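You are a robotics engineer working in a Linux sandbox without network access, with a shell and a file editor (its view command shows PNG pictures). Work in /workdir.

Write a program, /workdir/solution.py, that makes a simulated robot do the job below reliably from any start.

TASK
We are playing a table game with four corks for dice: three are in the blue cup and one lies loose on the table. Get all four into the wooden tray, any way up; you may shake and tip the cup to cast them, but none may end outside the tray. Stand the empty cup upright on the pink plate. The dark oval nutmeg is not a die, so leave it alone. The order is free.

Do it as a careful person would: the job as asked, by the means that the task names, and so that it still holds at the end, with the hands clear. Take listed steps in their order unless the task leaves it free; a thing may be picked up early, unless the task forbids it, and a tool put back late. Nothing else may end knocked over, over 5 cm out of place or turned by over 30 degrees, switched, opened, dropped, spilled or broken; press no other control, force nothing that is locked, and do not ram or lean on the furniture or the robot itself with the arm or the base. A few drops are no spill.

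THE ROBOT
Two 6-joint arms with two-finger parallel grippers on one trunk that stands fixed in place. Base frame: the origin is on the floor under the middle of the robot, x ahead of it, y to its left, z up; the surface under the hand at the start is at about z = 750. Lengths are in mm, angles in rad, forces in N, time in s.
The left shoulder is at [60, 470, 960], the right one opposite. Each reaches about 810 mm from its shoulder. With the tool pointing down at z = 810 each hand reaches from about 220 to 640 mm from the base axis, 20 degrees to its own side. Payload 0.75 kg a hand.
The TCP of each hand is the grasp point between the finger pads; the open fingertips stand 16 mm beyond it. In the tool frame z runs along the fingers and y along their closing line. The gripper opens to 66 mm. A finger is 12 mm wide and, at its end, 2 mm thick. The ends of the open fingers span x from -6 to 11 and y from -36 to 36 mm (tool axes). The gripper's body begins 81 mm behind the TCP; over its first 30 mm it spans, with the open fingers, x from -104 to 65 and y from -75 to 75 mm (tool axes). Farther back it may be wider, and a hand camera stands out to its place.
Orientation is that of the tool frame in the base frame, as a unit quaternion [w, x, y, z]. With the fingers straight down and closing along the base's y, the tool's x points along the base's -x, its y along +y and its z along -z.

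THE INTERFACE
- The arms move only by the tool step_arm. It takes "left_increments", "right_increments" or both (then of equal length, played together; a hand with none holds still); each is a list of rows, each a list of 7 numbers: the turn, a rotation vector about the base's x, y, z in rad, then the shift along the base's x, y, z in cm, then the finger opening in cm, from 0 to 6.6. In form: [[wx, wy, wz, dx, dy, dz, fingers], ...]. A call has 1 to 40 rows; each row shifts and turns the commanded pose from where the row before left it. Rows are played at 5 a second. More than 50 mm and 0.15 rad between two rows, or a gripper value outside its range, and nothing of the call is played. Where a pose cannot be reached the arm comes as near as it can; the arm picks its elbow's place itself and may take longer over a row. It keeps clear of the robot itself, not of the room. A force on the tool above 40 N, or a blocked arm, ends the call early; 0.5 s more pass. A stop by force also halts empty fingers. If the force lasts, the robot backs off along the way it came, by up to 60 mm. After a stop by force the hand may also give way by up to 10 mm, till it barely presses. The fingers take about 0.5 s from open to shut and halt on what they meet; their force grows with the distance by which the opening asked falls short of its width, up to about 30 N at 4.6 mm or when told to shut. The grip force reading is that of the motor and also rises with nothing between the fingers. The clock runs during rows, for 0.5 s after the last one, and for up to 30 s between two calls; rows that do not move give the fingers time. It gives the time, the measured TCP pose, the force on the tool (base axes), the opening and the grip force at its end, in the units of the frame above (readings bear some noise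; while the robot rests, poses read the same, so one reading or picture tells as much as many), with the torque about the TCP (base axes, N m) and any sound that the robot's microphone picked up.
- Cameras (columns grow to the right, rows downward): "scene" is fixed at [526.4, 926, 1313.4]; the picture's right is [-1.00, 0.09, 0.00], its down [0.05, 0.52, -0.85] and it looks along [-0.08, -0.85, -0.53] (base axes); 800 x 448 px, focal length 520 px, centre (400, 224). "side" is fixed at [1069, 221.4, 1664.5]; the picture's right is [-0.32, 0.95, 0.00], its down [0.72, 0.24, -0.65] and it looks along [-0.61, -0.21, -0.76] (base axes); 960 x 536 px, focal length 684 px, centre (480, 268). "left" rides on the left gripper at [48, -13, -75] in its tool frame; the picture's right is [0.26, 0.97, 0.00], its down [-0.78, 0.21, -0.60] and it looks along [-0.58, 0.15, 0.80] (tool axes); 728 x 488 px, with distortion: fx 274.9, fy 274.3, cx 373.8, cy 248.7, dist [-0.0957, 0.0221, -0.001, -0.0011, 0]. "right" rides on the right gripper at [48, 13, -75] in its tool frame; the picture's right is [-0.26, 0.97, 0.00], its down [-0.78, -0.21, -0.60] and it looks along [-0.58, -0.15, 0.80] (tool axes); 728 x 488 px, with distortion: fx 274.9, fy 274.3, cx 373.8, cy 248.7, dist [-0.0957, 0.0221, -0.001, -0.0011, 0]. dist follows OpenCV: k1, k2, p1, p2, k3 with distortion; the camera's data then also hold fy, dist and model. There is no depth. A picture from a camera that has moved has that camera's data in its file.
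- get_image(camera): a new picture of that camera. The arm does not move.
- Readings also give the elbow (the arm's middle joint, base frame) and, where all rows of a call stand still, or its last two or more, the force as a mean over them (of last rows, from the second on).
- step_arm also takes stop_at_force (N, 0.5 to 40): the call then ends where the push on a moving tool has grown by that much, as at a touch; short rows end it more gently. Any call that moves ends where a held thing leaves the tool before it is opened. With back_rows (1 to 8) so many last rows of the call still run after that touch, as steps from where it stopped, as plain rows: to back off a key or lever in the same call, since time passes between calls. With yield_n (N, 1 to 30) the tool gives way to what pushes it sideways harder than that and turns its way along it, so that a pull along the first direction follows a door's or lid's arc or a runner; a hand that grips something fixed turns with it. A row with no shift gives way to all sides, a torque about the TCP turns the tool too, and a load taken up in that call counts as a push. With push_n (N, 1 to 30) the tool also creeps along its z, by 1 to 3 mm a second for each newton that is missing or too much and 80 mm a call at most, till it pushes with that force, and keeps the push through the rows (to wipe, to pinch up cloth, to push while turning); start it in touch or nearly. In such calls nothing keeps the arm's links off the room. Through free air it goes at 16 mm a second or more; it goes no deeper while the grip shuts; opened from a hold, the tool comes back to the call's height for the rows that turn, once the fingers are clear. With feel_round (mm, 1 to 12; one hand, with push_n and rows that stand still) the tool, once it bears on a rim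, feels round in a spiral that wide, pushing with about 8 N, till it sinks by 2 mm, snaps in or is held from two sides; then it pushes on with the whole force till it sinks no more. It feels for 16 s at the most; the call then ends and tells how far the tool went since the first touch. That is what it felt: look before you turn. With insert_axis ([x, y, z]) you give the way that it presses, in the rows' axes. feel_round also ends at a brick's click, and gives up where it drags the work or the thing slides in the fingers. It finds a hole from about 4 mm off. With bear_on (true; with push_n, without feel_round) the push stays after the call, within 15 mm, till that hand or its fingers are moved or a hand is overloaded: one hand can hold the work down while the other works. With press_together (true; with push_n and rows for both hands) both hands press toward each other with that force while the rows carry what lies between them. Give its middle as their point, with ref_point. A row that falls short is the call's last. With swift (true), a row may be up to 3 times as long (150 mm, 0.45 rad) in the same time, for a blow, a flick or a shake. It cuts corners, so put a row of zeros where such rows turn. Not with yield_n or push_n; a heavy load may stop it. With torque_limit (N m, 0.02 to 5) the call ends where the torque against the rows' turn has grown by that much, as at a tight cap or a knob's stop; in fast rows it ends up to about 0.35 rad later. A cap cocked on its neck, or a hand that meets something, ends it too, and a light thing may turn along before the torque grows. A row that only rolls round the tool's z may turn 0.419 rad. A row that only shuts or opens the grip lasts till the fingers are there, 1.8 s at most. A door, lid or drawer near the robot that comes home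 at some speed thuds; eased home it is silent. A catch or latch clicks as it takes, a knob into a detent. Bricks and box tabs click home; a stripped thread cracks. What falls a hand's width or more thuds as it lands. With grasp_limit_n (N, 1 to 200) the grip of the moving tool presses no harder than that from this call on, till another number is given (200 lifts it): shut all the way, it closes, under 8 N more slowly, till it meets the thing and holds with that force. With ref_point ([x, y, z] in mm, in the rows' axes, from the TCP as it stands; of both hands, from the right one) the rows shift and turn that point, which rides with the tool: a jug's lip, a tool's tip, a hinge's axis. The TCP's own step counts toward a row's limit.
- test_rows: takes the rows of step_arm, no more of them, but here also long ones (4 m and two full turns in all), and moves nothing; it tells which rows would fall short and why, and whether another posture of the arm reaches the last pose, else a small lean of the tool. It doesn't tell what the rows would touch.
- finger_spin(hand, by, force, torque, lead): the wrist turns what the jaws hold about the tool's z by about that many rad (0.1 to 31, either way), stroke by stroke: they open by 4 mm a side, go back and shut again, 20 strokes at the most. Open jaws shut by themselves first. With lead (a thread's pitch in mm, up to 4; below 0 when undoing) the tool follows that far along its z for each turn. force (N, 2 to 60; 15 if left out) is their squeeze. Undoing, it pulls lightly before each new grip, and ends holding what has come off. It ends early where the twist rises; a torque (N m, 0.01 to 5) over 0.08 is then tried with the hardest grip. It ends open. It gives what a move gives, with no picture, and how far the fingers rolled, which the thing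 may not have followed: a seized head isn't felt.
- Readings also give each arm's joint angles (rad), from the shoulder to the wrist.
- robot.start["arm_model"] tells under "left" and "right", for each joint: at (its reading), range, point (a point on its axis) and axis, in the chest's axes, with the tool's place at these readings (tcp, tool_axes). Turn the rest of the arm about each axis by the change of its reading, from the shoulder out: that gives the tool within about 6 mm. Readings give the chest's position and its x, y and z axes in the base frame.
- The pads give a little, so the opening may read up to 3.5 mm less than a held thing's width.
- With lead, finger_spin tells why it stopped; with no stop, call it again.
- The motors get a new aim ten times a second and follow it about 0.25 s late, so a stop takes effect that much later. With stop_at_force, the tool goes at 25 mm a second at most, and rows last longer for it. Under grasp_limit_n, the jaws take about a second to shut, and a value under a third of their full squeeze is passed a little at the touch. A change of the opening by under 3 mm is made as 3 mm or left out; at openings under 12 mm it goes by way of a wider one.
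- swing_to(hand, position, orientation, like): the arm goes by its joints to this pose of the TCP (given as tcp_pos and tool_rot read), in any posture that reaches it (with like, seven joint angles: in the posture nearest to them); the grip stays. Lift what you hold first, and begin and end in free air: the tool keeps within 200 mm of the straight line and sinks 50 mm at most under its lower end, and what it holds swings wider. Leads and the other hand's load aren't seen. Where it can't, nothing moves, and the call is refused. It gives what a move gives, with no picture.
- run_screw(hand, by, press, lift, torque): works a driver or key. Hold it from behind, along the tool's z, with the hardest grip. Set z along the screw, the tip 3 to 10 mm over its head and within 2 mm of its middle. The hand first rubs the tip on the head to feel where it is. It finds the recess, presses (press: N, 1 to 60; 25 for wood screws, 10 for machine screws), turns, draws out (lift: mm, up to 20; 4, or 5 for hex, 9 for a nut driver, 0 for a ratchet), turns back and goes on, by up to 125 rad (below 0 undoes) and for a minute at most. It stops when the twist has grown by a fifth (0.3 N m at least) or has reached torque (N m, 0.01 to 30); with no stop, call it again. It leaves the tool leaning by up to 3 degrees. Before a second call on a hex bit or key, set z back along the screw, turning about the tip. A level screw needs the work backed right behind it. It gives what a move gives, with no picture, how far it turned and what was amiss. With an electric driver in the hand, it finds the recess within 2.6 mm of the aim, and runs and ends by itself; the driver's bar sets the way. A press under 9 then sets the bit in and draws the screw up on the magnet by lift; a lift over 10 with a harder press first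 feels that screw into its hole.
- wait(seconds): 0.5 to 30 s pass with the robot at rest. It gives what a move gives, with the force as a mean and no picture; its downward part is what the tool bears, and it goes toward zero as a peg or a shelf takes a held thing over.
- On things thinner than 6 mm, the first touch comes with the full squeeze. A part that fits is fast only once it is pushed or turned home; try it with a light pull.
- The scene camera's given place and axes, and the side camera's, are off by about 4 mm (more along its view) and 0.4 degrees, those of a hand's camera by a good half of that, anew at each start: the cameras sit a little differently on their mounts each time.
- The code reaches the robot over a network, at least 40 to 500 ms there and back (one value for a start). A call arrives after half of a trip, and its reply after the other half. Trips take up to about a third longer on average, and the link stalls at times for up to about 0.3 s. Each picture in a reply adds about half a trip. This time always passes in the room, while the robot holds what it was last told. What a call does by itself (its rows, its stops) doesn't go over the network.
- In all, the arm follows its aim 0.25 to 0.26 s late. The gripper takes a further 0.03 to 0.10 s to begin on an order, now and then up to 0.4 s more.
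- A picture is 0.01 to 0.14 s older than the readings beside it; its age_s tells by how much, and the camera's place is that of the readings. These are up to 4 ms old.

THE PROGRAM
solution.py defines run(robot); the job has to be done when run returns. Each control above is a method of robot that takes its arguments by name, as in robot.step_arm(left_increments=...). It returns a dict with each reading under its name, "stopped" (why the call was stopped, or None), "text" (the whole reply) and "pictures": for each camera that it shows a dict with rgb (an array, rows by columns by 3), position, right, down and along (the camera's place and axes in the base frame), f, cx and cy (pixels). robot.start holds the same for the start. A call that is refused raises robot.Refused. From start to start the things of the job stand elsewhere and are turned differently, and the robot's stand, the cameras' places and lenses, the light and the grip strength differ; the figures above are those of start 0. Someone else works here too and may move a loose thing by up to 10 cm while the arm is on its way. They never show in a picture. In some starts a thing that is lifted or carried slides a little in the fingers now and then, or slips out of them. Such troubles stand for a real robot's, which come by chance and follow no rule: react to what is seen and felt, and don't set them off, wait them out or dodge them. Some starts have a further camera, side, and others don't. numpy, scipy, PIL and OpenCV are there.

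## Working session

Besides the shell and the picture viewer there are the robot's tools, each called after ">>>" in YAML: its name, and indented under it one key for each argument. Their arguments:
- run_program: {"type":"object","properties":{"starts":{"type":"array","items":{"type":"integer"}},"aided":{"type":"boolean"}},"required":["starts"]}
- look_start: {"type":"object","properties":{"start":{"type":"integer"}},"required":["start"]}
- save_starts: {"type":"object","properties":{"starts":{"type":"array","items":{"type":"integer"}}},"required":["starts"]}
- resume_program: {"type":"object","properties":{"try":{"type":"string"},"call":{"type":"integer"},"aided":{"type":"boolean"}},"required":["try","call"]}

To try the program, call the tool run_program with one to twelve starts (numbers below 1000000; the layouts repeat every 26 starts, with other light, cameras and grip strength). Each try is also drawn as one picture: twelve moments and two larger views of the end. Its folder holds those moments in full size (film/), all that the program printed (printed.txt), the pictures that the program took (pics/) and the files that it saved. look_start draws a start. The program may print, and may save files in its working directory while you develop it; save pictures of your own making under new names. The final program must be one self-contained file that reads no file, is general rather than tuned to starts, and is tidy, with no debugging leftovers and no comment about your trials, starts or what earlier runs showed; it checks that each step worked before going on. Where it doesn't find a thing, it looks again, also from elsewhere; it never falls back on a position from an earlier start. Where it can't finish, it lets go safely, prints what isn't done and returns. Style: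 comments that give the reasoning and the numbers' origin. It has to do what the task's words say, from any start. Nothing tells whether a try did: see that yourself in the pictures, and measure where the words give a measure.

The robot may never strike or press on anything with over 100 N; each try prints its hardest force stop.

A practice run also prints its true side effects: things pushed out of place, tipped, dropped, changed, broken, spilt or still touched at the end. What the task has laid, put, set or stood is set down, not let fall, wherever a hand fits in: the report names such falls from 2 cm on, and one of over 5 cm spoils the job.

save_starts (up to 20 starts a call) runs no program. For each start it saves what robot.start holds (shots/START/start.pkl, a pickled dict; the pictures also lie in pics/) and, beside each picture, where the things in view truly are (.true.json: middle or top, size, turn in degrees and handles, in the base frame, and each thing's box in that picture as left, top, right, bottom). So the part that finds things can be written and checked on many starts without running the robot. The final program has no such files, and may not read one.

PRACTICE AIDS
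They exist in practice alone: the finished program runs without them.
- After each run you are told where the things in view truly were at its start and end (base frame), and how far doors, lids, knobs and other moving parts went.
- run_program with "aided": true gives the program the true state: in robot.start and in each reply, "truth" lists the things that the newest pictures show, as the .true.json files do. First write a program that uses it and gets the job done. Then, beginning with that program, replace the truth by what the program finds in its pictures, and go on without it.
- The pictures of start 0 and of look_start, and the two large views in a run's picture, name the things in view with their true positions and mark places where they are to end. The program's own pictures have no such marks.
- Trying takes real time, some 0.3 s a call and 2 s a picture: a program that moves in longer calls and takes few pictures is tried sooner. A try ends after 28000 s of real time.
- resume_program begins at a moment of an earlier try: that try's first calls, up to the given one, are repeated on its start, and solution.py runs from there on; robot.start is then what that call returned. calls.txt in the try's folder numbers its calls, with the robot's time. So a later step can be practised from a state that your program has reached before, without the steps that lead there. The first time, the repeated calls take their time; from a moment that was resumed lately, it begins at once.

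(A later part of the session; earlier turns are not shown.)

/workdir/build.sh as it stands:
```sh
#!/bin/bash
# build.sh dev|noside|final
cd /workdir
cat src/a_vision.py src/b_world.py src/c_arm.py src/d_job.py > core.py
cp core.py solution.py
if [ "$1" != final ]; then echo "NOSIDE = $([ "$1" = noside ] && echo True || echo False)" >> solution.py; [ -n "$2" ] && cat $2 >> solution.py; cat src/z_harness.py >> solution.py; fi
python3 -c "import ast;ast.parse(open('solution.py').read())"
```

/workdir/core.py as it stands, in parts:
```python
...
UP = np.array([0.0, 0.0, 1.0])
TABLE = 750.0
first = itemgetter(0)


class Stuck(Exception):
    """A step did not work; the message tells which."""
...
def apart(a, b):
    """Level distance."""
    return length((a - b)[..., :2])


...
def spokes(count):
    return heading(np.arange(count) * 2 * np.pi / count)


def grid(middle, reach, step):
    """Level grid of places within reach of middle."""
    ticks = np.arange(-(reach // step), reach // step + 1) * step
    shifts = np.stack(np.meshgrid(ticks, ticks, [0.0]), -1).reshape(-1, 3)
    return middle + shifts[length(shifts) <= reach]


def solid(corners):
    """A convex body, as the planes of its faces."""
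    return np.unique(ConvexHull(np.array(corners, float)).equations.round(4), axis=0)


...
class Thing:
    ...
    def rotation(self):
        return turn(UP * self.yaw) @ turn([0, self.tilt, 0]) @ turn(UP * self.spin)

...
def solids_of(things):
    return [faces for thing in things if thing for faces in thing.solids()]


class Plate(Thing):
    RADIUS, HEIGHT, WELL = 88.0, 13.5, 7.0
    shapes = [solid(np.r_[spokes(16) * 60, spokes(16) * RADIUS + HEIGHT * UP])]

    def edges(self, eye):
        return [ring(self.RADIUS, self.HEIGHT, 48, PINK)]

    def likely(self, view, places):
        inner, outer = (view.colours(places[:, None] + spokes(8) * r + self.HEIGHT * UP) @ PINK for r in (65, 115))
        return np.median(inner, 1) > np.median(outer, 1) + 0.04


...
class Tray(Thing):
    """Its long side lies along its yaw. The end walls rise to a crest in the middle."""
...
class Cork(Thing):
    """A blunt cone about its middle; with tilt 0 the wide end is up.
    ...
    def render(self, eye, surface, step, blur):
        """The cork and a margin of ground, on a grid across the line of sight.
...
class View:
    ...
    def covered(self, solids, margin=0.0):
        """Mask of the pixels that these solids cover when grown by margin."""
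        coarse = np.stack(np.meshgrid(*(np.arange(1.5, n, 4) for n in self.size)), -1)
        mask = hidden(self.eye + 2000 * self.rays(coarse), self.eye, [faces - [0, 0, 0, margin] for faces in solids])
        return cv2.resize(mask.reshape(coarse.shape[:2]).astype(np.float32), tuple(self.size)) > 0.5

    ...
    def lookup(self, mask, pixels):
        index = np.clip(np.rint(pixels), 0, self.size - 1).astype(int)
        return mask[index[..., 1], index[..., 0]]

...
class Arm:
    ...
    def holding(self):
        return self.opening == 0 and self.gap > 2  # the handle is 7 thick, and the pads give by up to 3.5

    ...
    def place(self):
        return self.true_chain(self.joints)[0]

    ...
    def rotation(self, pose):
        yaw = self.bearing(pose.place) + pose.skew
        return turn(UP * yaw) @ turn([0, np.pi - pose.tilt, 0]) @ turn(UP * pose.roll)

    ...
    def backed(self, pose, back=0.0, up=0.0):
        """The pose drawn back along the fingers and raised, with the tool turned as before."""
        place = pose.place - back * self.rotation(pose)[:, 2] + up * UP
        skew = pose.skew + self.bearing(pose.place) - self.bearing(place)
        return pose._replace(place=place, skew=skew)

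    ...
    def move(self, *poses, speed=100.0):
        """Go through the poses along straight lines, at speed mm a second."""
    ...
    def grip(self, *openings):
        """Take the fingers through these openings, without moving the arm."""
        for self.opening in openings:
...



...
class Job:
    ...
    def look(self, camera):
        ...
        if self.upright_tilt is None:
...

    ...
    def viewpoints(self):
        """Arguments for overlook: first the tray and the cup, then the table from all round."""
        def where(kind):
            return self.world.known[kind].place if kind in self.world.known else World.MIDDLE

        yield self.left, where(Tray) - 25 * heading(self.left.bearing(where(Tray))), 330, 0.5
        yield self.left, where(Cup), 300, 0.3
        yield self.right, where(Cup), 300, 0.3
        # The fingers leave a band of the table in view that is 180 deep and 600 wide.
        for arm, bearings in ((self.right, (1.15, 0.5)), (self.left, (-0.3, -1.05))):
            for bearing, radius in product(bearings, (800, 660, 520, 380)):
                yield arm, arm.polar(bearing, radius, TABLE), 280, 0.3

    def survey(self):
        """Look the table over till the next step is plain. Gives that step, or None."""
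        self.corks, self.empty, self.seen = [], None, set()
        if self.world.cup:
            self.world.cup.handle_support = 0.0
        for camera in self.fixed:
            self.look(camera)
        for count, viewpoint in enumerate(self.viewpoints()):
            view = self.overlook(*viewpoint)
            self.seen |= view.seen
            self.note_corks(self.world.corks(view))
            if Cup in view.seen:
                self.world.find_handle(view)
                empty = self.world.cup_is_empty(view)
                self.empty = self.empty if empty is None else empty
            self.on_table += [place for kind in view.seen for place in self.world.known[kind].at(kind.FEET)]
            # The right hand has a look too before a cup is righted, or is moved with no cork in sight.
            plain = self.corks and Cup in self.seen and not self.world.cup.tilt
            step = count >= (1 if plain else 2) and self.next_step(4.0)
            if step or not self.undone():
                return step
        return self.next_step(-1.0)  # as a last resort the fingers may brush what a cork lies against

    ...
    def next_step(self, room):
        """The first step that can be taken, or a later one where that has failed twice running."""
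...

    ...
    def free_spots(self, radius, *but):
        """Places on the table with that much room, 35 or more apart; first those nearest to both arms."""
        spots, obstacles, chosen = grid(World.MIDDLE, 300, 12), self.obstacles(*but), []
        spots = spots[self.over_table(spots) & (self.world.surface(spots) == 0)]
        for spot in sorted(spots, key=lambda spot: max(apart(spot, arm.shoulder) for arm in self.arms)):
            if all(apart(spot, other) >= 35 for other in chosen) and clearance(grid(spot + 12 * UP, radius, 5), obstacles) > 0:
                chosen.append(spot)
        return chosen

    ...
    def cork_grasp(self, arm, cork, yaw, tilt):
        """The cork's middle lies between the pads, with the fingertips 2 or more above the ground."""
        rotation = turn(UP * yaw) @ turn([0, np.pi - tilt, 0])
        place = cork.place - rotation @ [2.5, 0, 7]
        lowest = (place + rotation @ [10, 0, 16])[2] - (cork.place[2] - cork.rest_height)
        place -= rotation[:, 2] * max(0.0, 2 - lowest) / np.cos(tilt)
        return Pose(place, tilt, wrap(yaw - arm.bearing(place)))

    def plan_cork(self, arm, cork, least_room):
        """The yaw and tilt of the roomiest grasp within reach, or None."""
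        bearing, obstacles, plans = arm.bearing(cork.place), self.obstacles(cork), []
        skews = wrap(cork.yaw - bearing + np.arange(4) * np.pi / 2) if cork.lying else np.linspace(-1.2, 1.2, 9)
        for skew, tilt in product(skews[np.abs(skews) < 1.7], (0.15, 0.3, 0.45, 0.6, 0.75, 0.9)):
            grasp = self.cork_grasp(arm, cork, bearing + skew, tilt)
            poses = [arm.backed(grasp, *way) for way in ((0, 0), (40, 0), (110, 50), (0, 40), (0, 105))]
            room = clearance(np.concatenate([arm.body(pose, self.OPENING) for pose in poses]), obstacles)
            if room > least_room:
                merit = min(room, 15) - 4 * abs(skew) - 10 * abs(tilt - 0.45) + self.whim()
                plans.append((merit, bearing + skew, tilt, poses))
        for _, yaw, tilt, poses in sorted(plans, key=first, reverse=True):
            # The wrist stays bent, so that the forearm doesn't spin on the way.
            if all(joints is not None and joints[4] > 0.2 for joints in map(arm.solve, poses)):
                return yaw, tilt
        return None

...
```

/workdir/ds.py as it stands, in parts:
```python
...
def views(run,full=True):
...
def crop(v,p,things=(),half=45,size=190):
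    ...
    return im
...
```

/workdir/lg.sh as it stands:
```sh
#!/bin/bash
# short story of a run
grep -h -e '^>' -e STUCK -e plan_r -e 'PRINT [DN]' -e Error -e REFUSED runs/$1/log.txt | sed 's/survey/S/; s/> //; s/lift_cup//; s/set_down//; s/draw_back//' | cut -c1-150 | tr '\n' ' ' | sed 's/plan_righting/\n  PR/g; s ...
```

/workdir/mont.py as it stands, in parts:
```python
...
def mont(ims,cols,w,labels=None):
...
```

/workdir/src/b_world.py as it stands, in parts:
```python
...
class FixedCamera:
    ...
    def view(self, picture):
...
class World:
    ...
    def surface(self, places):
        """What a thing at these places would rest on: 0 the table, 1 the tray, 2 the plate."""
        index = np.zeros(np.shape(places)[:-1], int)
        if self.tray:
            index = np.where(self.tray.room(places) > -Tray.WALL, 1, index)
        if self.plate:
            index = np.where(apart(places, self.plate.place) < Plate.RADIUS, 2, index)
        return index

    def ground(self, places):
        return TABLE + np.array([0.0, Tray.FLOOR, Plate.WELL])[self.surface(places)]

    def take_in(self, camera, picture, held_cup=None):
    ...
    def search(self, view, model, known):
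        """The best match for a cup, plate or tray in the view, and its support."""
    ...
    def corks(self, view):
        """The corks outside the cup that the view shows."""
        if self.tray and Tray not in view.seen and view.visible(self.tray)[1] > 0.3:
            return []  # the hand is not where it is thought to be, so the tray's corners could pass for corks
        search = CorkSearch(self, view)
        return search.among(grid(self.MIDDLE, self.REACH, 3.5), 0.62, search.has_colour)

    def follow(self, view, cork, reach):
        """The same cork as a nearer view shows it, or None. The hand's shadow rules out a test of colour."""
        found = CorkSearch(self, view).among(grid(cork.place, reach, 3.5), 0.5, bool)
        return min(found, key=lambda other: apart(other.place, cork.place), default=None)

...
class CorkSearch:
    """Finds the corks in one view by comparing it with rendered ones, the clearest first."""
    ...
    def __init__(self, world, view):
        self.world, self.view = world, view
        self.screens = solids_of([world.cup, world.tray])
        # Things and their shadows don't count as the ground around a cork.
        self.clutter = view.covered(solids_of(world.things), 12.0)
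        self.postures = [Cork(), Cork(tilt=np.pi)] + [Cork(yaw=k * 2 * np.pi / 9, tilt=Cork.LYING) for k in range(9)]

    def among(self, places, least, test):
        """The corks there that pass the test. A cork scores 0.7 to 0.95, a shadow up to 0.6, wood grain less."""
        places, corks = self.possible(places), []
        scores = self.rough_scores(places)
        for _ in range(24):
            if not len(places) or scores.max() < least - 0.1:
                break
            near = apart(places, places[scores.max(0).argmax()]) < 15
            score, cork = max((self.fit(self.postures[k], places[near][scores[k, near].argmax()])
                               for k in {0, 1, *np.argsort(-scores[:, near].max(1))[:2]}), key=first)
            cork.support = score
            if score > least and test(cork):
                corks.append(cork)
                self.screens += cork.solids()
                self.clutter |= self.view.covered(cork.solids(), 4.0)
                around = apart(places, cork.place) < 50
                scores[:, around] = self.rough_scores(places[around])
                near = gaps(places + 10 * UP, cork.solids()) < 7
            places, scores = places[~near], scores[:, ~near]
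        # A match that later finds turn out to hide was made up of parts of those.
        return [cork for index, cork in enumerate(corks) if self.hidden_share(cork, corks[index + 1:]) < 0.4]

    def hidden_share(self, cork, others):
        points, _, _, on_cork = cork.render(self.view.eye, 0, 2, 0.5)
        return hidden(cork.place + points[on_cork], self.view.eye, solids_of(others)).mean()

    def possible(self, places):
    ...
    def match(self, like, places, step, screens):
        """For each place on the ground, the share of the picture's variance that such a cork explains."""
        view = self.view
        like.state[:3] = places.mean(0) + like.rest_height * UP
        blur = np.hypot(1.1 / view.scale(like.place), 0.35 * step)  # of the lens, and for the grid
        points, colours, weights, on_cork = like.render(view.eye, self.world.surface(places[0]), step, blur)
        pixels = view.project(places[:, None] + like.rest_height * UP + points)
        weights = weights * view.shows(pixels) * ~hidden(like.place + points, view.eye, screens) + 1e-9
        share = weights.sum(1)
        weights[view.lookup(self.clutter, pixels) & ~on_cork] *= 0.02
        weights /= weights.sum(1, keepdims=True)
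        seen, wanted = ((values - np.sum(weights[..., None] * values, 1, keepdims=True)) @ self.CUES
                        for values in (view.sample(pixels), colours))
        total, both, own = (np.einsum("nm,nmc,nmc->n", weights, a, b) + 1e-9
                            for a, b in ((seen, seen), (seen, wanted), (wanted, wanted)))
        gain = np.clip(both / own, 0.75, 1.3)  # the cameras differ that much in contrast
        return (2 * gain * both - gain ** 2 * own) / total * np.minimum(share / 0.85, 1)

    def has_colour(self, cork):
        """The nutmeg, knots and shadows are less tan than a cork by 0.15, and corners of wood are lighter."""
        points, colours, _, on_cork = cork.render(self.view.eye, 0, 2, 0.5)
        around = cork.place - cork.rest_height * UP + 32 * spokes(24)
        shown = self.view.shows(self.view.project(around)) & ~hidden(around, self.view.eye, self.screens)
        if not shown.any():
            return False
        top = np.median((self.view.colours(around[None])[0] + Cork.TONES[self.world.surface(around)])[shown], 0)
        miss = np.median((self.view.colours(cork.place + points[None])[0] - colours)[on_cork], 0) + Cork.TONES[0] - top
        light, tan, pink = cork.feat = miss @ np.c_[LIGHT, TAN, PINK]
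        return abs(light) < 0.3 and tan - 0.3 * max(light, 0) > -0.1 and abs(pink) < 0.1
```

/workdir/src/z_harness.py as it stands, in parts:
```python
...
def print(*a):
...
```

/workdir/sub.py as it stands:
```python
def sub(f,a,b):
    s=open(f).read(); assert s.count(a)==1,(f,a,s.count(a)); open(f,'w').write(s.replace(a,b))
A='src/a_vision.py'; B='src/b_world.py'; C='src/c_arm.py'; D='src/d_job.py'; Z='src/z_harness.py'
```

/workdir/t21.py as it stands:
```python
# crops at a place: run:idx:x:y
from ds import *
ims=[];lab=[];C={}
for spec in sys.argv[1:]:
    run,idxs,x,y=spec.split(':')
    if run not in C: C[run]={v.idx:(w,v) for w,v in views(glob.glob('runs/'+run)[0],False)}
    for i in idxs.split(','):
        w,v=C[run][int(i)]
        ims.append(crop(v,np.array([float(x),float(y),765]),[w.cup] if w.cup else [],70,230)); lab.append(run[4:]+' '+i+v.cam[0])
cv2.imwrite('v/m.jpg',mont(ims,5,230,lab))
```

```bash
cd /workdir && for s in 40 50 43 44 46 51; do echo == $s; ./lg.sh 019_start$s | cut -c1-500; done; sed -n '/> cast/,/> survey/p' runs/019_start40/log.txt | head -34 | cut -c1-150; ls runs/019_start40/pics | head -3
```

```text
== 40
      1 S pick_cork lay_cork S pick_cup < STUCK stopped in row 6 (left hand): the held thing left the tool; the commanded pose is now the measured one S 
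      1  PR 1.2s right grip [-29. -29. 59.] [ 0.1 0.1 -1. ] [ 0.9 -0.9 -1.2] shift_cup pick_cup S pick_cup cast stand_cup S PRINT Not done: only 3 of the 4 corks are seen in the tray; a cork lies outside the tray 

== 50
      1 S pick_cork lay_cork S pick_cup < STUCK stopped in row 6 (left hand): the held thing left the tool; the commanded pose is now the measured one S 
      1  PR 1.3s left grip [15. 37. 59.] [-0.1 -0.2 -1. ] [ 0.9 -0.7 -0.7] shift_cup pick_cup < STUCK pick_cup the fingers missed the cup < STUCK shift_cup the fingers missed the cup S 
      1  PR 1.4s left grip [ 0. 40. 59.] [ 0. -0.2 -1. ] [ 0.9 -0.8 -1.2] 
      1  PR 0.0s None shift_cup pick_cup S pick_cup cast stand_cup S pick_cork < STUCK pick_cork the cork is not where it was seen S PRINT Not done: only 3 of the 4 corks are seen in the tray 

== 43
      1 S pick_cork lay_cork S pick_cup < STUCK stopped in row 5 (left hand): the held thing left the tool; the commanded pose is now the measured one S pick_cup cast stand_cup S PRINT Not done: the cup is not seen to be empty 

== 44
      1 S pick_cup cast stand_cup S pick_cork < STUCK pick_cork the cork is not where it was seen S pick_cork lay_cork S PRINT Done. 

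== 46
      1 S pick_cup cast stand_cup S pick_cork lay_cork S PRINT Done. 

== 51
      1 S pick_cork < STUCK pick_cork the cork is not where it was seen S pick_cork lay_cork S pick_cup cast stand_cup S PRINT Done. 

> cast
    look38 scene 0.2s Tray[691.7 176.7 750.6]55[0 0] s0.84/1.00 Plate[ 470.8 -156.6  750.6]360 s0.85/1.00 
    look39 side 0.2s Tray[691.5 176.4 750.7]55[0 0] s0.92/1.00 Plate[ 470.8 -156.3  750.6]360 s0.89/1.00 
    sag 0.3s upright 1.20 best s0.75 rest 0.04 tw 0.00
    look40 left 0.2s Tray[691.6 176.5 750.7]55[0 0] s0.95/0.24 Plate[ 470.7 -156.4  750.6]360 s0.94/0.81 
  99 step_ l t162.1 [624 121 911] q [ 32  38  86  -4 -10   5] F [-16  10   2] gap 5.4  
    look41 scene 0.2s Tray[691.6 176.5 750.7]55[0 0] s0.85/0.89 Plate[ 470.8 -156.4  750.6]360 s0.86/1.00 
    look42 side 0.2s Tray[691.5 176.4 750.7]55[0 0] s0.90/0.92 Plate[ 470.8 -156.3  750.6]360 s0.42/1.00 
    sag 0.2s upright 1.20 best s0.72 rest 0.04 tw 0.00
    look43 left 0.1s Tray[691.9 176.3 750.7]55[0 0] s0.98/0.33 Plate?[ 471.1 -156.1  750.4]360 s0.00/0.00 
  103 step_ l t164.8 [626 120 914] q [ 32  38  85  -2 -10   3] F [-7  6 -3] gap 5.4  
  104 step_ l t171.9 [624 118 914] q [ 32  38  86  -5 -10 166] F [ -1  -1 -11] gap 5.4  
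> lift_cup
  105 step_ l t177.9 [624 118 916] q [ 32  38  86  -4 -10   4] F [  2  -1 -10] gap 5.4  
    sag 0.3s upright 1.20 best s0.56 rest 0.08 tw 0.05
    look44 left 0.2s Tray[691.7 176.2 750.7]55[0 0] s0.98/0.30 Plate?[ 471.1 -156.2  750.4]360 s0.00/0.00 
> stand_cup
    look45 scene 0.2s Tray[691.7 176.2 750.7]55[0 0] s0.84/0.89 Plate[ 471.1 -156.1  750.4]360 s0.86/1.00 
    look46 side 0.3s Tray[691.8 176.3 750.7]55[0 0] s0.90/0.93 Plate[ 471.1 -156.1  750.4]360 s0.42/1.00 
    sag 0.3s upright 1.20 best s0.53 rest 0.08 tw 0.05
    look47 left 0.2s Tray[691.5 176.3 750.7]55[0 0] s0.98/0.29 Plate?[ 471.1 -156.1  750.4]360 s0.00/0.00 
  110 step_ l t184.4 [357   7 916] q [ 57  22 116  -3 -24   5] F [  8 -14  -9] gap 5.4  
    look48 scene 0.2s Tray[691.6 176.3 750.7]55[0 0] s0.84/1.00 Plate[ 471.  -156.1  750.5]360 s0.86/1.00 
    look49 side 0.2s Tray[691.7 176.3 750.7]55[0 0] s0.92/1.00 Plate[ 471.1 -155.9  750.4]360 s0.91/1.00 
    sag 0.3s upright 1.20 best s0.60 rest 0.08 tw 0.05
    look50 left 0.2s Tray[691.6 176.3 750.7]55[0 0] s0.95/0.29 Plate[ 471.2 -156.2  750.5]360 s0.98/0.62 
  114 step_ l t188.4 [412 -77 841] q [ 57  45  89  -4 -20   5] F [-10  15   4] gap 5.4  
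    look51 scene 0.2s Tray[691.7 176.2 750.7]55[0 0] s0.84/0.98 Plate[ 471.2 -156.3  750.5]360 s0.82/0.90 
    look52 side 0.2s Tray[691.7 176.2 750.7]55[0 0] s0.92/1.00 Plate[ 471.3 -156.1  750.4]360 s0.90/0.83 
    sag 0.2s upright 1.20 best s0.67 rest 0.08 tw 0.00
    look53 left 0.1s Tray[691.8 176.2 750.7]55[0 0] s0.96/0.18 Plate[ 471.4 -156.5  750.5]360 s0.94/0.56 
> set_down
  118 step_ l t191.7 [ 435 -109  822] q [ 57  53  76  -1 -15   3] F [-12  18   5] gap 5.4  
  119 step_ l t193.2 [ 437 -112  810] q [ 57  55  75  -2 -17   3] F [-8 11  9] gap 5.4  
000_left.json
000_left.png
000_right.json
```

```bash
cd /workdir && for s in 40 50 43; do grep -B7 'STUCK stopped' runs/019_start$s/log.txt | grep -e step_ -e sag| cut -c1-100; done; cat > ck.sh <<'EOF'
#!/bin/bash
grep -e look -e '   corks' -e '^> [sp]' -e empty runs/$1/log.txt | sed 's/ [0-9.]*s \(Plate\|Tray\|Cup\|Tipped\).*//; s/ *corks [0-9.]*s//; s/ 77[0-9.]* *\]/]/g; s/ 76[0-9.]* *\]/]/g; s/\.[05 ] */ /g; s/> /\n> /' | grep -v -e scene -e side | tr -d '\n' | sed 's/> /\n/g; s/ *look/ L/g; s/ left/l/g; s/ right/r/g; s/  */ /g'; echo
EOF
chmod +x ck.sh; ./ck.sh 019_start40 | cut -c1-420; ./ck.sh 019_start50 | cut -c1-300;  OMP_NUM_THREADS=1 python3 t21.py 019_start40:20,21,23,24,31:440:-130  019_start50:21,23,24,31,32:590:-140
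```

```text
survey L2l L3l [ 320 -110 ] 0 0 s0.95; empty False
pick_cork L4l [ 319 -111 ] 0 0 s0.95; L5l [ 319 -110 ] 0 0 s0.91; L6l [ 319 -111 ] 0 0 s0.81; L9l L12l
survey L15l [540 105.] 0 0 s0.94; L16l [541 105.] 0 0 s0.95; empty False
pick_cup L17l L18l L19l L20l
survey L23l [541 104 ] 0 0 s0.94; L24l [541 105.] 0 0 s0.94; [ 449 -141 ] 85 -87 s0.89; L25r [541 104 ] 0 0 s0.94; [ 449 -141 ] 85 -93 s0.91;
shift_cup
pick_cup L26r L27r L28r
survey L31l [541 103 ] 0 0 s0.94; L32l [540 104 ] 0 0 s0.93; [ 447 -142 ] 85 -93 s0.90; empty False
pick_cup L33l L34l L35l L36l L37l L40l L43l L44l
stand_cup L47l L50l L53l
set_down
survey L56l [542 102 ] 0 0 s0.94; [695 187 ] 85 -120 s0.90; [674 167 ] 85 153 s0.89; L57l [541 103 ] 0 0 s0.95; L58r empty True L59r [540 102 ] 0 0 s0.93; [701 191 ] 85 -7 s0.70; [674 168 ] 85 153 s0.81; L60r [540 101.] 180 0 s0.64; L61r [ 439 -162 ] 85 -93 s0.82; L62r [ 439 -162 ] 85 -93 s0.83; [544 107 ] 0 0 s0.68; L63r [671 165 ] 85 153 s0.75; [699 197 ] 85 -27 s0.74; L64r [540 102 ] 0 0 s0.92; L65r L66r L67l [694

survey L2l L3l [326 -33 ] 0 0 s0.93; empty False
pick_cork L4l [325 -33 ] 0 0 s0.95; L5l [325 -32 ] 0 0 s0.91; L6l [326 -33 ] 0 0 s0.83; L9l L12l
survey L15l [598 200 ] 0 0 s0.92; L16l [598 199 ] 0 0 s0.94; empty False
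pick_cup L17l L18l L19l L20l
survey L23l [598 200 ] 0 0 s0.94; [ 598 -150 ] 0 0 s0.77; L24l [598 200 ] 0 0 s0.94; [ 598 -152 ] 0 0 s0.80; L25r [598 201 ] 0 0 s0.95;
shift_cup
pick_cup L26l L27l L28l
survey L31l [598 202 ] 0 0 s0.94; L32l [598 201 ] 0 0 s0.94; [ 599 -150 ] 0 0 s0.80; L33r [598 201 ] 0 0 s0.96;
shift_cup
pick_cup L34l L35l L36l
survey L39l [598 203 ] 0 0 s0.93; [ 599 -149 ] 0 0 s0.78; L40l [598 203.] 0 0 s0.92; [ 598 -149 ] 0 0 s0.83; empty False
pick_cup L41l L42l L43l L44l L45l L48l L51l L52l
stand_cup L55l L58l L61l
set_down
survey L64l [730 257 ] 85 -160 s0.89; [598 202 ] 0 0 s0.95; [702 216 ] 85 7 s0.91; L65l [702 218 ] 85 7 s0.91; L66r empty True L67r [598 201 ] 0 0 s0.94; [703 218 ] 85 7 s0.93; L68r L69r L70r L71r [598 204.] 0 0 s0.91; [731 268 ] 85 167 s0.81; [700 220 ] 85 0 s0.82; L72r empty True L73r L74r [ 621 -
pick_cork L79l [327 143.] 0 0 s0 2; L80l [325 152 ] 0 0 s0 2; L81l
survey L84l [600 206 ] 0 0 s0.94; [732 263 ] 85 -160 s0.89; [705 221 ] 85 7 s0.90; L85l [705 222 ] 85 7 s0.91; L86r empty True L87r [600 204 ] 0 0 s0.95; [704 220 ] 85 7 s0.93; L88r L89r L90r L91r [599 205 ] 0 0 s0.91; [732 270 ] 85 167 s0.80; [702 221 ] 85 0 s0.88; L92r empty True L93r L94r L95l [7
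```

View /workdir/v/m.jpg

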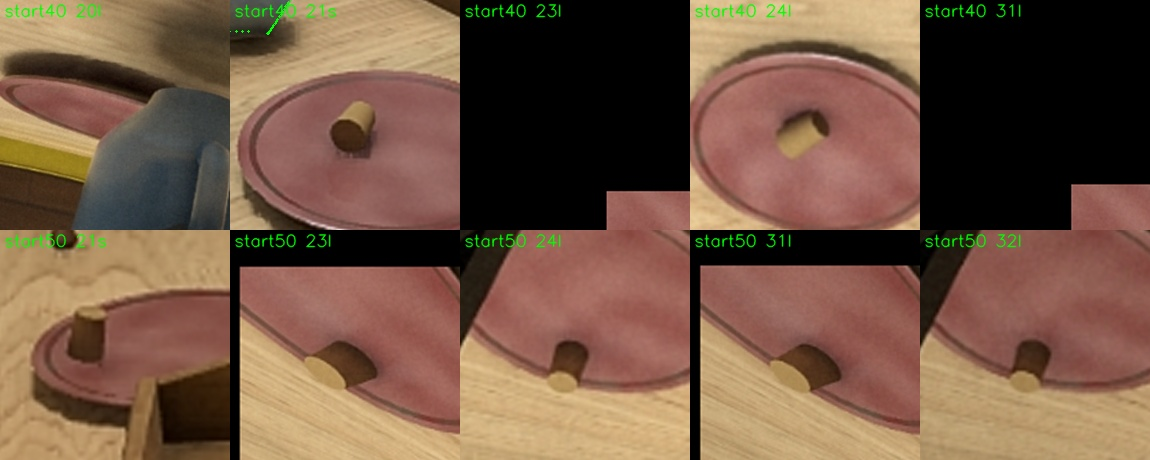

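```bash
cd /workdir && for s in 40 50 43; do grep -B4 'left the tool' runs/019_start$s/log.txt | grep -e step_ | cut -c1-90; done; ./ck.sh 019_start50 | grep L64l | cut -c290-; ./ck.sh 019_start43 | tail -1 | cut -c1-330; ./ck.sh 019_start44 | cut -c1-260;  ./ck.sh 019_start46 | cut -c1-260;  grep -h -e 'look' runs/019_start43/log.txt | tail -19 | head -4 | cut -c1-200; ls runs/019_start43
```

```text
  44 step_ l t66.5 [353  -2 823] q [ 64  37 113  26 -39 -12] F [  4 -11 -15] gap 5.4  
  46 step_ l t69.5 [356  -2 892] q [ 59  26 115   6 -29  -2] F [1 0 3] gap 0.0 stopped in 
  43 step_ l t63.1 [441  94 828] q [ 46  35 120   6 -42  -4] F [  8  -6 -16] gap 5.5  
  45 step_ l t65.8 [442  94 885] q [ 46  25 121   5 -35  -3] F [-1  1  3] gap 0.0 stopped 
  44 step_ l t61.6 [381  30 815] q [ 58  39 117  13 -47  -4] F [-6  7  8] gap 15.1  
  45 step_ l t62.8 [381  30 815] q [ 58  39 117  13 -47  -4] F [-3  7  7] gap 5.8  
  46 step_ l t64.8 [380  30 838] q [ 58  35 118  15 -44  -6] F [0 0 0] gap 0.0 stopped in 
74r [ 621 -136 ] 85 -147 s0.72; L75l [732 263 ] 85 -160 s0.85; [704 222 ] 85 7 s0.87; L76l [600 207 ] 0 0 s0.92; [731 264 ] 85 -160 s0.87; [704 222 ] 85 7 s0.87; L77l [732 264 ] 85 -153 s0.87; [705 222 ] 85 7 s0.90; L78l [705 221 ] 85 7 s0.92; [733 264 ] 85 -153 s0.88; [321 155 ] 0 0 s0.62;
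survey L47l [538 122 ] 0 0 s0.95; [739 198 ] 85 80 s0.90; [686 153 ] 0 0 s0.77; [669 129 ] 85 80 s0.82; L48l L49r L50r [537 122 ] 0 0 s0.94; [669 127 ] 85 -7 s0.75; [738 198 ] 85 -80 s0.77; [709 160 ] 85 7 s0.66; L51r L52r L53r L54r [666 130 ] 85 87 s0.76; [693 177 ] 85 73 s0.68; L55r [538 124 ] 0 0 s0.90; L56r L57r L58l L59l [6

survey L2l L3l [ 380 -125 ] 0 0 s0.93; empty False
pick_cup L4l L5l L6l L7l L8l L11l L14l L15l
stand_cup L18l L21l L24l
set_down
survey L27l [677 165 ] 85 -113 s0.86; [675 141 ] 85 60 s0.78; [635 158 ] 85 -53 s0.79; L28l [ 380 -127 ] 0 0 s0.91;
pick_cork L29l [ 380 -126 ] 0 0 s0.86; L30l
survey L33l [676 164 ] 85 -113 s0.88; [674 140 ] 85 53 s0.80; [635 158 ] 85 -53 s0.84; L34l L35r empty True L36r [632 157 ] 85 -60 s0.76; [679 165 ] 85 113 s0.81; L37r L38r [ 300 -101 ] 0 0 s0.94;
pick_cork L39l [ 302 -101 ] 0 0 s0.96; L40l [ 303 -102 ] 0 0 s0.91; L41l [ 303 -101 ] 0 0 s0.85; L44l L47l
survey L50l [512 151 ] 0 0 s0.93; [677 165 ] 85 -113 s0.87; [675 141 ] 85 53 s0.77; [636 158 ] 85 -53 s0.84; L51l L52r empty True

survey L2l L3l empty False L4r empty False
pick_cup L5l L6l L7l L8l L9l L12l L15l L16l
stand_cup L19l L22l L25l
set_down
survey L28l [662 192 ] 85 80 s0.89; [685 231 ] 85 -100 s0.77; [718 220 ] 85 -100 s0.79; L29l L30r empty True L31r [661 190 ] 85 -67 s0.73; L32r L33r [281 -22 ] 0 0 s0.87;
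pick_cork L34l [285 -23 ] 0 0 s0.95; L35l [285 -23 ] 0 0 s0.90; L36l [286 -23 ] 0 0 s0.85; L39l L42l
survey L45l [541 185 ] 0 0 s0.94; [662 193 ] 85 80 s0.89; [685 232 ] 85 -100 s0.78; [718 220 ] 85 -107 s0.79; L46l L47r empty True
    look47 left 0.2s Tray[686.8 168.6 750.6]45[0 0] s0.95/0.62 Plate[ 477.3 -179.   750.8]0 s0.90/0.42 Cup[ 483.9 -177.1  756.9]123 s0.86/0.47 
    look48 left 0.2s Tray[686.5 168.9 750.6]45[0 0] s0.99/0.34 Plate[ 477.3 -179.3  750.9]0 s0.87/0.79 Cup[ 483.9 -177.1  756.8]123 s0.91/1.00 
    look49 right 0.5s Tray[686.8 169.3 750.6]45[0 0] s0.83/0.45 Plate[ 477.5 -178.9  750.9]0 s0.90/0.85 Cup[ 484.2 -176.6  756.8]127 s0.87/1.00 H0.47
    look50 right 0.1s Tray[686.7 169.4 750.6]45[0 0] s0.95/0.56 Plate?[ 476.9 -179.   750.9]0 s0.00/0.00 Cup?[ 483.6 -176.7  756.8]127 s0.00/0.00 H0.88
calls.txt
film
film.png
log.txt
pics
printed.txt
rec.pkl
solution.py
```

```bash
cd /workdir && grep -B12 'missed the cup' runs/019_start50/log.txt | head -12| sed 's/Tray.*Plate[^ ]* *[^T]*//' | cut -c1-130; OMP_NUM_THREADS=1 python3 t21.py 019_start50:78,79:321:155  019_start50:65,66,72,73:600:-152 019_start46:3,4:284:-20 019_start50:27,28:490:0
```

```text
> pick_cup
  58 swing r t96.0 [ 331 -480 1071] q [  0 -13 102  -2  96  -2] F [13  1  4] gap 66.0  
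  59 swing l t98.2 [433 187 926] q [ 19  16 114  75  50 -75] F [2 0 7] gap 65.8  
  60 step_ l t99.6 [434 188 881] q [ 19  22 115  81  47 -85] F [2 1 6] gap 27.8  
    look26 left 0.2s TippedCup[456.9  71.9 769.6]87[60 68] s0.79/0.86 H0.87
  62 step_ l t101.4 [439 151 856] q [ 24  28 112  87  44 -88] F [-10   7   5] gap 27.8  
    look27 left 0.2s TippedCup[456.9  72.  769.4]87[59 68] s0.78/0.80 H0.87
  64 step_ l t103.8 [443 116 830] q [ 28  34 107  91  41 -89] F [-10   8   6] gap 27.8  
    settled [ 0.2  1.1 -0.2] at [431.1 109.8 824.1] [0.93, -0.72, -0.73]
    look28 left 0.2s TippedCup[456.7  72.1 769.2]87[59 68] s0.74/0.76 H0.87
  66 step_ l t105.3 [444 116 830] q [ 28  34 107  91  41 -89] F [-6  5  6] gap 12.8  
  67 step_ l t106.5 [443 115 829] q [ 28  34 107  91  41 -89] F [-9  6  6] gap 2.0  
```

View /workdir/v/m.jpg

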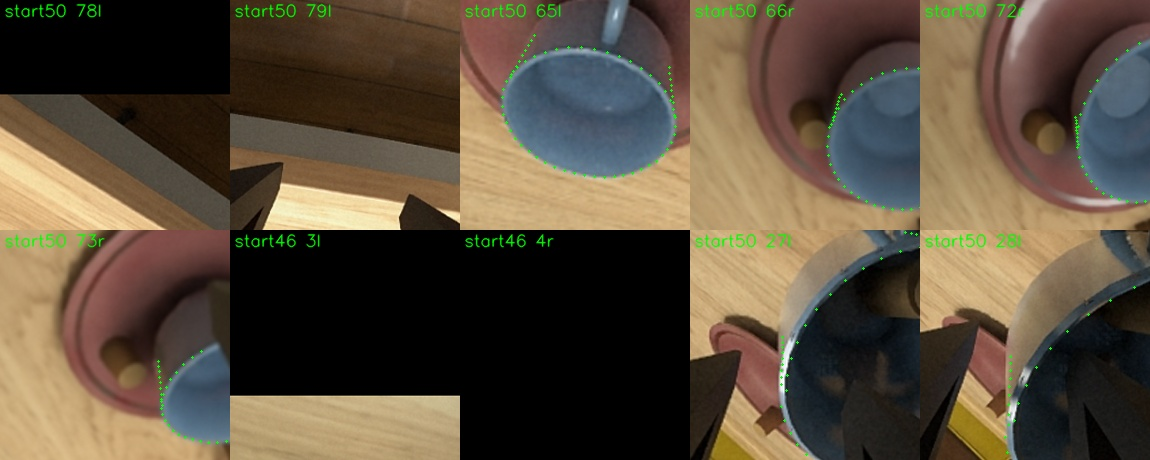

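```bash
cd /workdir && grep -h -A1 'gap 1[23]\.' runs/01[5-9]*/log.txt | grep -o 'gap [0-9]\.[0-9]' | sort | uniq -c | tr -s ' \n' ' '; python3 - <<'EOF'
from sub import *
sub(C,"return self.opening == 0 and self.gap > 2  # the handle is 7 thick, and the pads give by up to 3.5","return self.opening == 0 and self.gap > 0.8  # the cup's wall is 5 thick, and the pads give by up to 3.5")
sub(B,"""        return TABLE + np.array([0.0, Tray.FLOOR, Plate.WELL])[self.surface(places)]
""","""        dish = self.plate.level(places) if self.plate else 0.0
        return TABLE + np.choose(self.surface(places), [0.0, Tray.FLOOR, dish])
""")
sub(A,"""    RADIUS, HEIGHT, WELL = 88.0, 13.5, 7.0
    shapes = [solid(np.r_[spokes(16) * 60, spokes(16) * RADIUS + HEIGHT * UP])]

""","""    RADIUS, HEIGHT = 88.0, 13.5
    FLAT, WELL = 60.0, 7.0  # radius and height of its flat middle
    shapes = [solid(np.r_[spokes(16) * FLAT, spokes(16) * RADIUS + HEIGHT * UP])]

    def level(self, places):
        return np.interp(apart(places, self.place), (self.FLAT, self.RADIUS), (self.WELL, self.HEIGHT))

""")
sub(D,"""        lowest = (place + rotation @ [10, 0, 16])[2] - (cork.place[2] - cork.rest_height)
        place -= rotation[:, 2] * max(0.0, 2 - lowest) / np.cos(tilt)
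""","""        tips = place + np.array([[10, y, 16] for y in (-self.OPENING / 2, self.OPENING / 2)]) @ rotation.T
        beside = self.world.surface(tips) == self.world.surface(cork.place)
        ground = self.world.ground(tips)[beside].max(initial=cork.place[2] - cork.rest_height)
        place -= rotation[:, 2] * max(0.0, ground + 2 - tips[0, 2]) / np.cos(tilt)
""")
sub(D,"""        bearing, obstacles, plans = arm.bearing(cork.place), self.obstacles(cork), []
""","""        under = self.world.plate if self.world.surface(cork.place) == 2 else None
        bearing, obstacles, plans = arm.bearing(cork.place), self.obstacles(cork, under), []
""")
sub(D,"        yield self.right, where(Cup), 300, 0.3\n","        yield self.right, where(Cup), 300, 0.22  # steep enough to see the cup's bottom\n")
sub(D,"(800, 660, 520, 380)","(380, 520, 660, 800)")
sub(D,"""            # The right hand has a look too before a cup is righted, or is moved with no cork in sight.
            plain = self.corks and Cup in self.seen and not self.world.cup.tilt
            step = count >= (1 if plain else 2) and self.next_step(4.0)
""","""            # No hand goes down before the loose cork is found, and both look at a cup that has fallen over.
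            upright = Cup in self.seen and not self.world.cup.tilt
            step = self.next_step(4.0) if self.corks and count >= (1 if upright else 2) else None
""")
sub(B,"            if score > least and test(cork):","            if score > least and test(cork) and self.stripe_score(cork) < score - 0.2:")
sub(B,"""    def hidden_share(self""","""    def stripe_score(self, cork):
        \"\"\"How well it also matches 12 to either side, as it does along an edge of the table.\"\"\"
        around = cork.place - cork.rest_height * UP + 12 * spokes(36)
        return self.match(Cork(yaw=cork.yaw, tilt=cork.tilt), around, 2, []).reshape(2, -1).min(0).max()

    def hidden_share(self""")
EOF
./build.sh dev; cat > t27.py <<'EOF'
from ds import *
g=CorkSearch.has_colour
def f(s,c):
    c.feat=np.zeros(3); r=g(s,c)
    if apart(c.place,P)<40: print('  ',c.place,c.lying,'%.2f st %.2f'%(c.support,s.stripe_score(c)),r,(c.feat*100).round())
    return r
CorkSearch.has_colour=f
for spec in sys.argv[1:]:
    run,idxs,x,y=spec.split(':'); P=np.array([float(x),float(y),0])
    for w,v in views('runs/'+run):
        if str(v.idx) in idxs.split(','): print(v.idx,end=''); w.corks(v)
EOF
OMP_NUM_THREADS=1 python3 t27.py 019_start50:78:321:155  019_start50:23,24,25,33,66,72,73,74:600:-152 018_start8:127,137,140,144,145:545:-44 019_start40:24,57,58,61:440:-150
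```

```text
 1 gap 2.0 7 gap 2.2 2 gap 2.4 1 gap 4.8 1 gap 5.0 3 gap 5.1 1 gap 5.2 4 gap 5.4 2 gap 5.5 1 gap 5.7 78   [321.5 155.  764. ] False 0.62 st 0.39 True [14.  0. -2.]
23   [ 598.5 -151.   771. ] False 0.77 st 0.13 True [-10.  -9.  10.]
24   [ 598. -152.  771.] False 0.80 st 0.17 True [-13.  -7.   8.]
25   [ 606.5 -153.   767.3] True 0.79 st 0.06 False [-20.  -3.  13.]
33   [ 606.5 -153.   767.4] True 0.81 st 0.08 False [-19.  -2.  12.]
66   [ 600.5 -148.5  771. ] False 0.76 st 0.01 False [-34.  -9.  24.]
72   [ 605. -145.  771.] False 0.67 st 0.01 False [-37.  -7.  13.]
73   [ 606.5 -144.   771. ] False 0.73 st -0.04 False [-25. -13.  21.]
74   [ 608.5 -143.5  771. ] False 0.73 st 0.23 False [-10. -14.  19.]
   [ 621.5 -136.5  766.9] True 0.72 st 0.34 True [ 4. -4. 10.]
127   [543.5 -44.5 759.9] True 0.78 st -0.53 True [-1.  1.  1.]
137   [544.5 -43.5 759.9] True 0.78 st -0.42 True [-4.  0.  2.]
140   [548.  -54.  759.9] True 0.76 st 0.12 False [23. -8.  3.]
14414524   [ 449.  -141.5  766.9] True 0.89 st -0.06 True [-16.  -6.   3.]
57   [ 443.  -161.5  766.9] True 0.71 st -0.28 False [-25. -10.   8.]
5861   [ 439.5 -162.   766.9] True 0.82 st 0.01 True [-22.  -3.   4.]
```

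```bash
cd /workdir && python3 - <<'EOF'
from sub import *
sub(B,"            if score > least and test(cork) and self.stripe_score(cork) < score - 0.2:","            if score > least and (expected or self.has_colour(cork) and self.stripe_score(cork) < score - 0.25):")
sub(B,"""    def among(self, places, least, test):
        \"\"\"The corks there that pass the test. A cork scores 0.7 to 0.95, a shadow up to 0.6, wood grain less.\"\"\"
        places, corks = self.possible(places), []
""","""    def among(self, places, expected):
        \"\"\"The corks at these places. An expected one may lie in the hand's shadow, so less is asked of it.\"\"\"
        least = 0.5 if expected else 0.63  # a cork scores 0.7 to 0.95, a shadow up to 0.6, wood grain less
        places, corks = self.possible(places), []
""")
sub(B,"""        search = CorkSearch(self, view)
        return search.among(grid(self.MIDDLE, self.REACH, 3.5), 0.62, search.has_colour)
""","""        return CorkSearch(self, view).among(grid(self.MIDDLE, self.REACH, 3.5), expected=False)
""")
sub(B,"3.5), 0.5, bool)","3.5), expected=True)")
sub(B,", or None. The hand's shadow rules out a test of colour.",", or None.")
sub(B,"""        # Things and their shadows don't count as the ground around a cork.
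        self.clutter = view.covered(solids_of(world.things), 12.0)
""","""        # Things and their shadows don't count as the ground around a cork; on the plate, only the plate does.
        plate = solids_of([world.plate])
        self.clutter = view.covered(self.screens, 12.0) | np.array([view.covered(plate, 12.0), ~view.covered(plate)])
""")
sub(B,"""        points, colours, weights, on_cork = like.render(view.eye, self.world.surface(places[0]), step, blur)
""","""        surface = self.world.surface(places[len(places) // 2])
        points, colours, weights, on_cork = like.render(view.eye, surface, step, blur)
""")
sub(B,"view.lookup(self.clutter, pixels)","view.lookup(self.clutter[int(surface == ON_PLATE)], pixels)")
sub(B,"""        points, colours, _, on_cork = cork.render(self.view.eye, 0, 2, 0.5)
        around""","""        if self.world.surface(cork.place) == ON_PLATE:
            return True  # there the step in hue is a large part of the match itself
        points, colours, _, on_cork = cork.render(self.view.eye, ON_TABLE, 2, 0.5)
        around""")
sub(B,"cork.render(self.view.eye, 0, 2, 0.5)","cork.render(self.view.eye, ON_TABLE, 2, 0.5)")
sub(B,"+ Cork.TONES[0] - top","+ Cork.TONES[ON_TABLE] - top")
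sub(B,"""        \"\"\"What a thing at these places would rest on: 0 the table, 1 the tray, 2 the plate.\"\"\"
        index = np.zeros(np.shape(places)[:-1], int)""","""        \"\"\"What a thing at these places would rest on.\"\"\"
        index = np.full(np.shape(places)[:-1], ON_TABLE)""")
sub(B,"> -Tray.WALL, 1, index)","> -Tray.WALL, IN_TRAY, index)")
sub(B,"< Plate.RADIUS, 2, index)","< Plate.RADIUS, ON_PLATE, index)")
sub(A,"TABLE = 750.0\n","TABLE = 750.0\nON_TABLE, IN_TRAY, ON_PLATE = range(3)\n")
sub(D,"surface(cork.place) == 2","surface(cork.place) == ON_PLATE")
sub(D,"surface(spots) == 0","surface(spots) == ON_TABLE")
EOF
./build.sh dev; OMP_NUM_THREADS=1 python3 t27.py 019_start50:23,24,25,33,66,72,73,74:600:-152 019_start40:24,57,58,61:440:-150
cat > t28.py <<'EOF'
# all finds outside the tray, and what the stripe test rejects
from ds import *
import multiprocessing as mp
g=CorkSearch.stripe_score; L=[]
def f(s,c):
    r=g(s,c); L.append((c,r)); return r
CorkSearch.stripe_score=f
def one(run):
    out=[];n={}
    for w,v in views(run):
        if v.args or not w.tray: continue
        key=(*(v.eye//60),*((w.cup.place//60) if w.cup else ()))
        if key in n: continue
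        n[key]=1; L.clear(); w.corks(v)
        for c,r in L: out.append((int(w.surface(c.place)),c.support,r,c.lying,crop(v,c.place,half=35,size=100),run[5:]+':%d'%v.idx))
    return out
if __name__=='__main__':
    O=sum(mp.Pool(2).map(one,sorted(sum([glob.glob(g) for g in sys.argv[1:]],[])),1),[])
    print(len(O),[sum(o[0]==k for o in O) for k in range(3)],sum(o[2]>o[1]-0.25 for o in O))
    F=sorted([o for o in O if o[0]==0],key=lambda o:o[1])[:24]+sorted([o for o in O if o[0]==2],key=lambda o:o[1])[:12]+sorted(O,key=lambda o:o[1]-o[2])[:12]
    cv2.imwrite('v/m.jpg',mont([o[4] for o in F],12,100,['%d%s %d %d'%(o[0],'L' if o[3] else 'S',o[1]*100,o[2]*100) for o in F]))
EOF
OMP_NUM_THREADS=1 timeout 560 python3 t28.py 'runs/019*' 'runs/018_start[89]' 'runs/017_start[25]'
```

```text
23   [ 598.  -150.5  771. ] False 0.78 st 0.21 True [0. 0. 0.]
24   [ 598.5 -152.   771. ] False 0.79 st 0.23 True [0. 0. 0.]
25   [ 598.5 -149.5  771. ] False 0.79 st -0.28 True [0. 0. 0.]
33   [ 598.5 -148.5  771. ] False 0.80 st -0.33 True [0. 0. 0.]
66   [ 601.5 -148.5  771. ] False 0.68 st -0.10 True [0. 0. 0.]
7273   [ 606.5 -145.   771. ] False 0.72 st -0.05 True [0. 0. 0.]
74   [ 608.5 -143.5  771. ] False 0.71 st 0.23 True [0. 0. 0.]
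24   [ 449.  -141.5  766.9] True 0.86 st -0.12 True [0. 0. 0.]
57   [ 443.  -161.5  766.9] True 0.69 st -0.21 True [0. 0. 0.]
5861   [ 440.5 -162.   766.9] True 0.78 st -0.10 True [0. 0. 0.]
339 [48, 271, 20] 4
```

View /workdir/v/m.jpg

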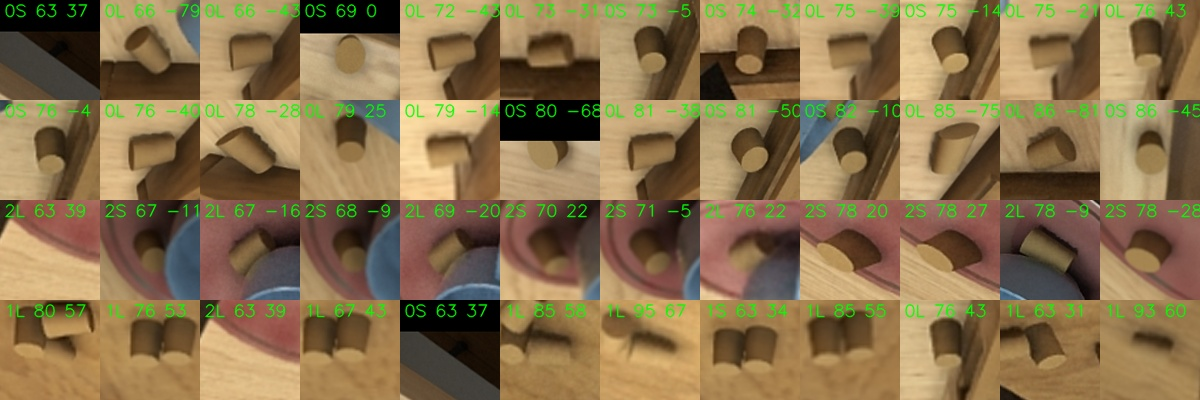

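```bash
cd /workdir && sed -i 's/least = 0.5 if expected else 0.63 .*/least = 0.5 if expected else 0.65  # a cork scores 0.7 to 0.95, a shadow or an edge up to 0.63/' src/b_world.py && cat > ex/slip.py <<'EOF'

# ---- practice only: let the cup go in mid-lift to exercise the recovery
_lift = Job.lift_cup
def lift_cup(j):
    if hasattr(j, 'd1'): return _lift(j)
    j.d1 = 1; arm = j.left
    rng = np.random.default_rng(int(abs(j.robot.start['left_tcp_pos'][0]) * 10) + len(j.robot.calls))
    start = arm.pose._replace(place=arm.place)
    arm.move(arm.backed(start, 0, 25), speed=40)
    j.look(arm)
    up = rng.uniform(65, 105)
    arm.move(start._replace(place=start.place + up * UP, skew=start.skew * (1 - up / 118)), speed=60)
    arm.grip(rng.uniform(9, 14))
    raise Stuck('practice drop')
Job.lift_cup = lift_cup
EOF
./build.sh dev ex/slip.py
```

```text
(no output)
```

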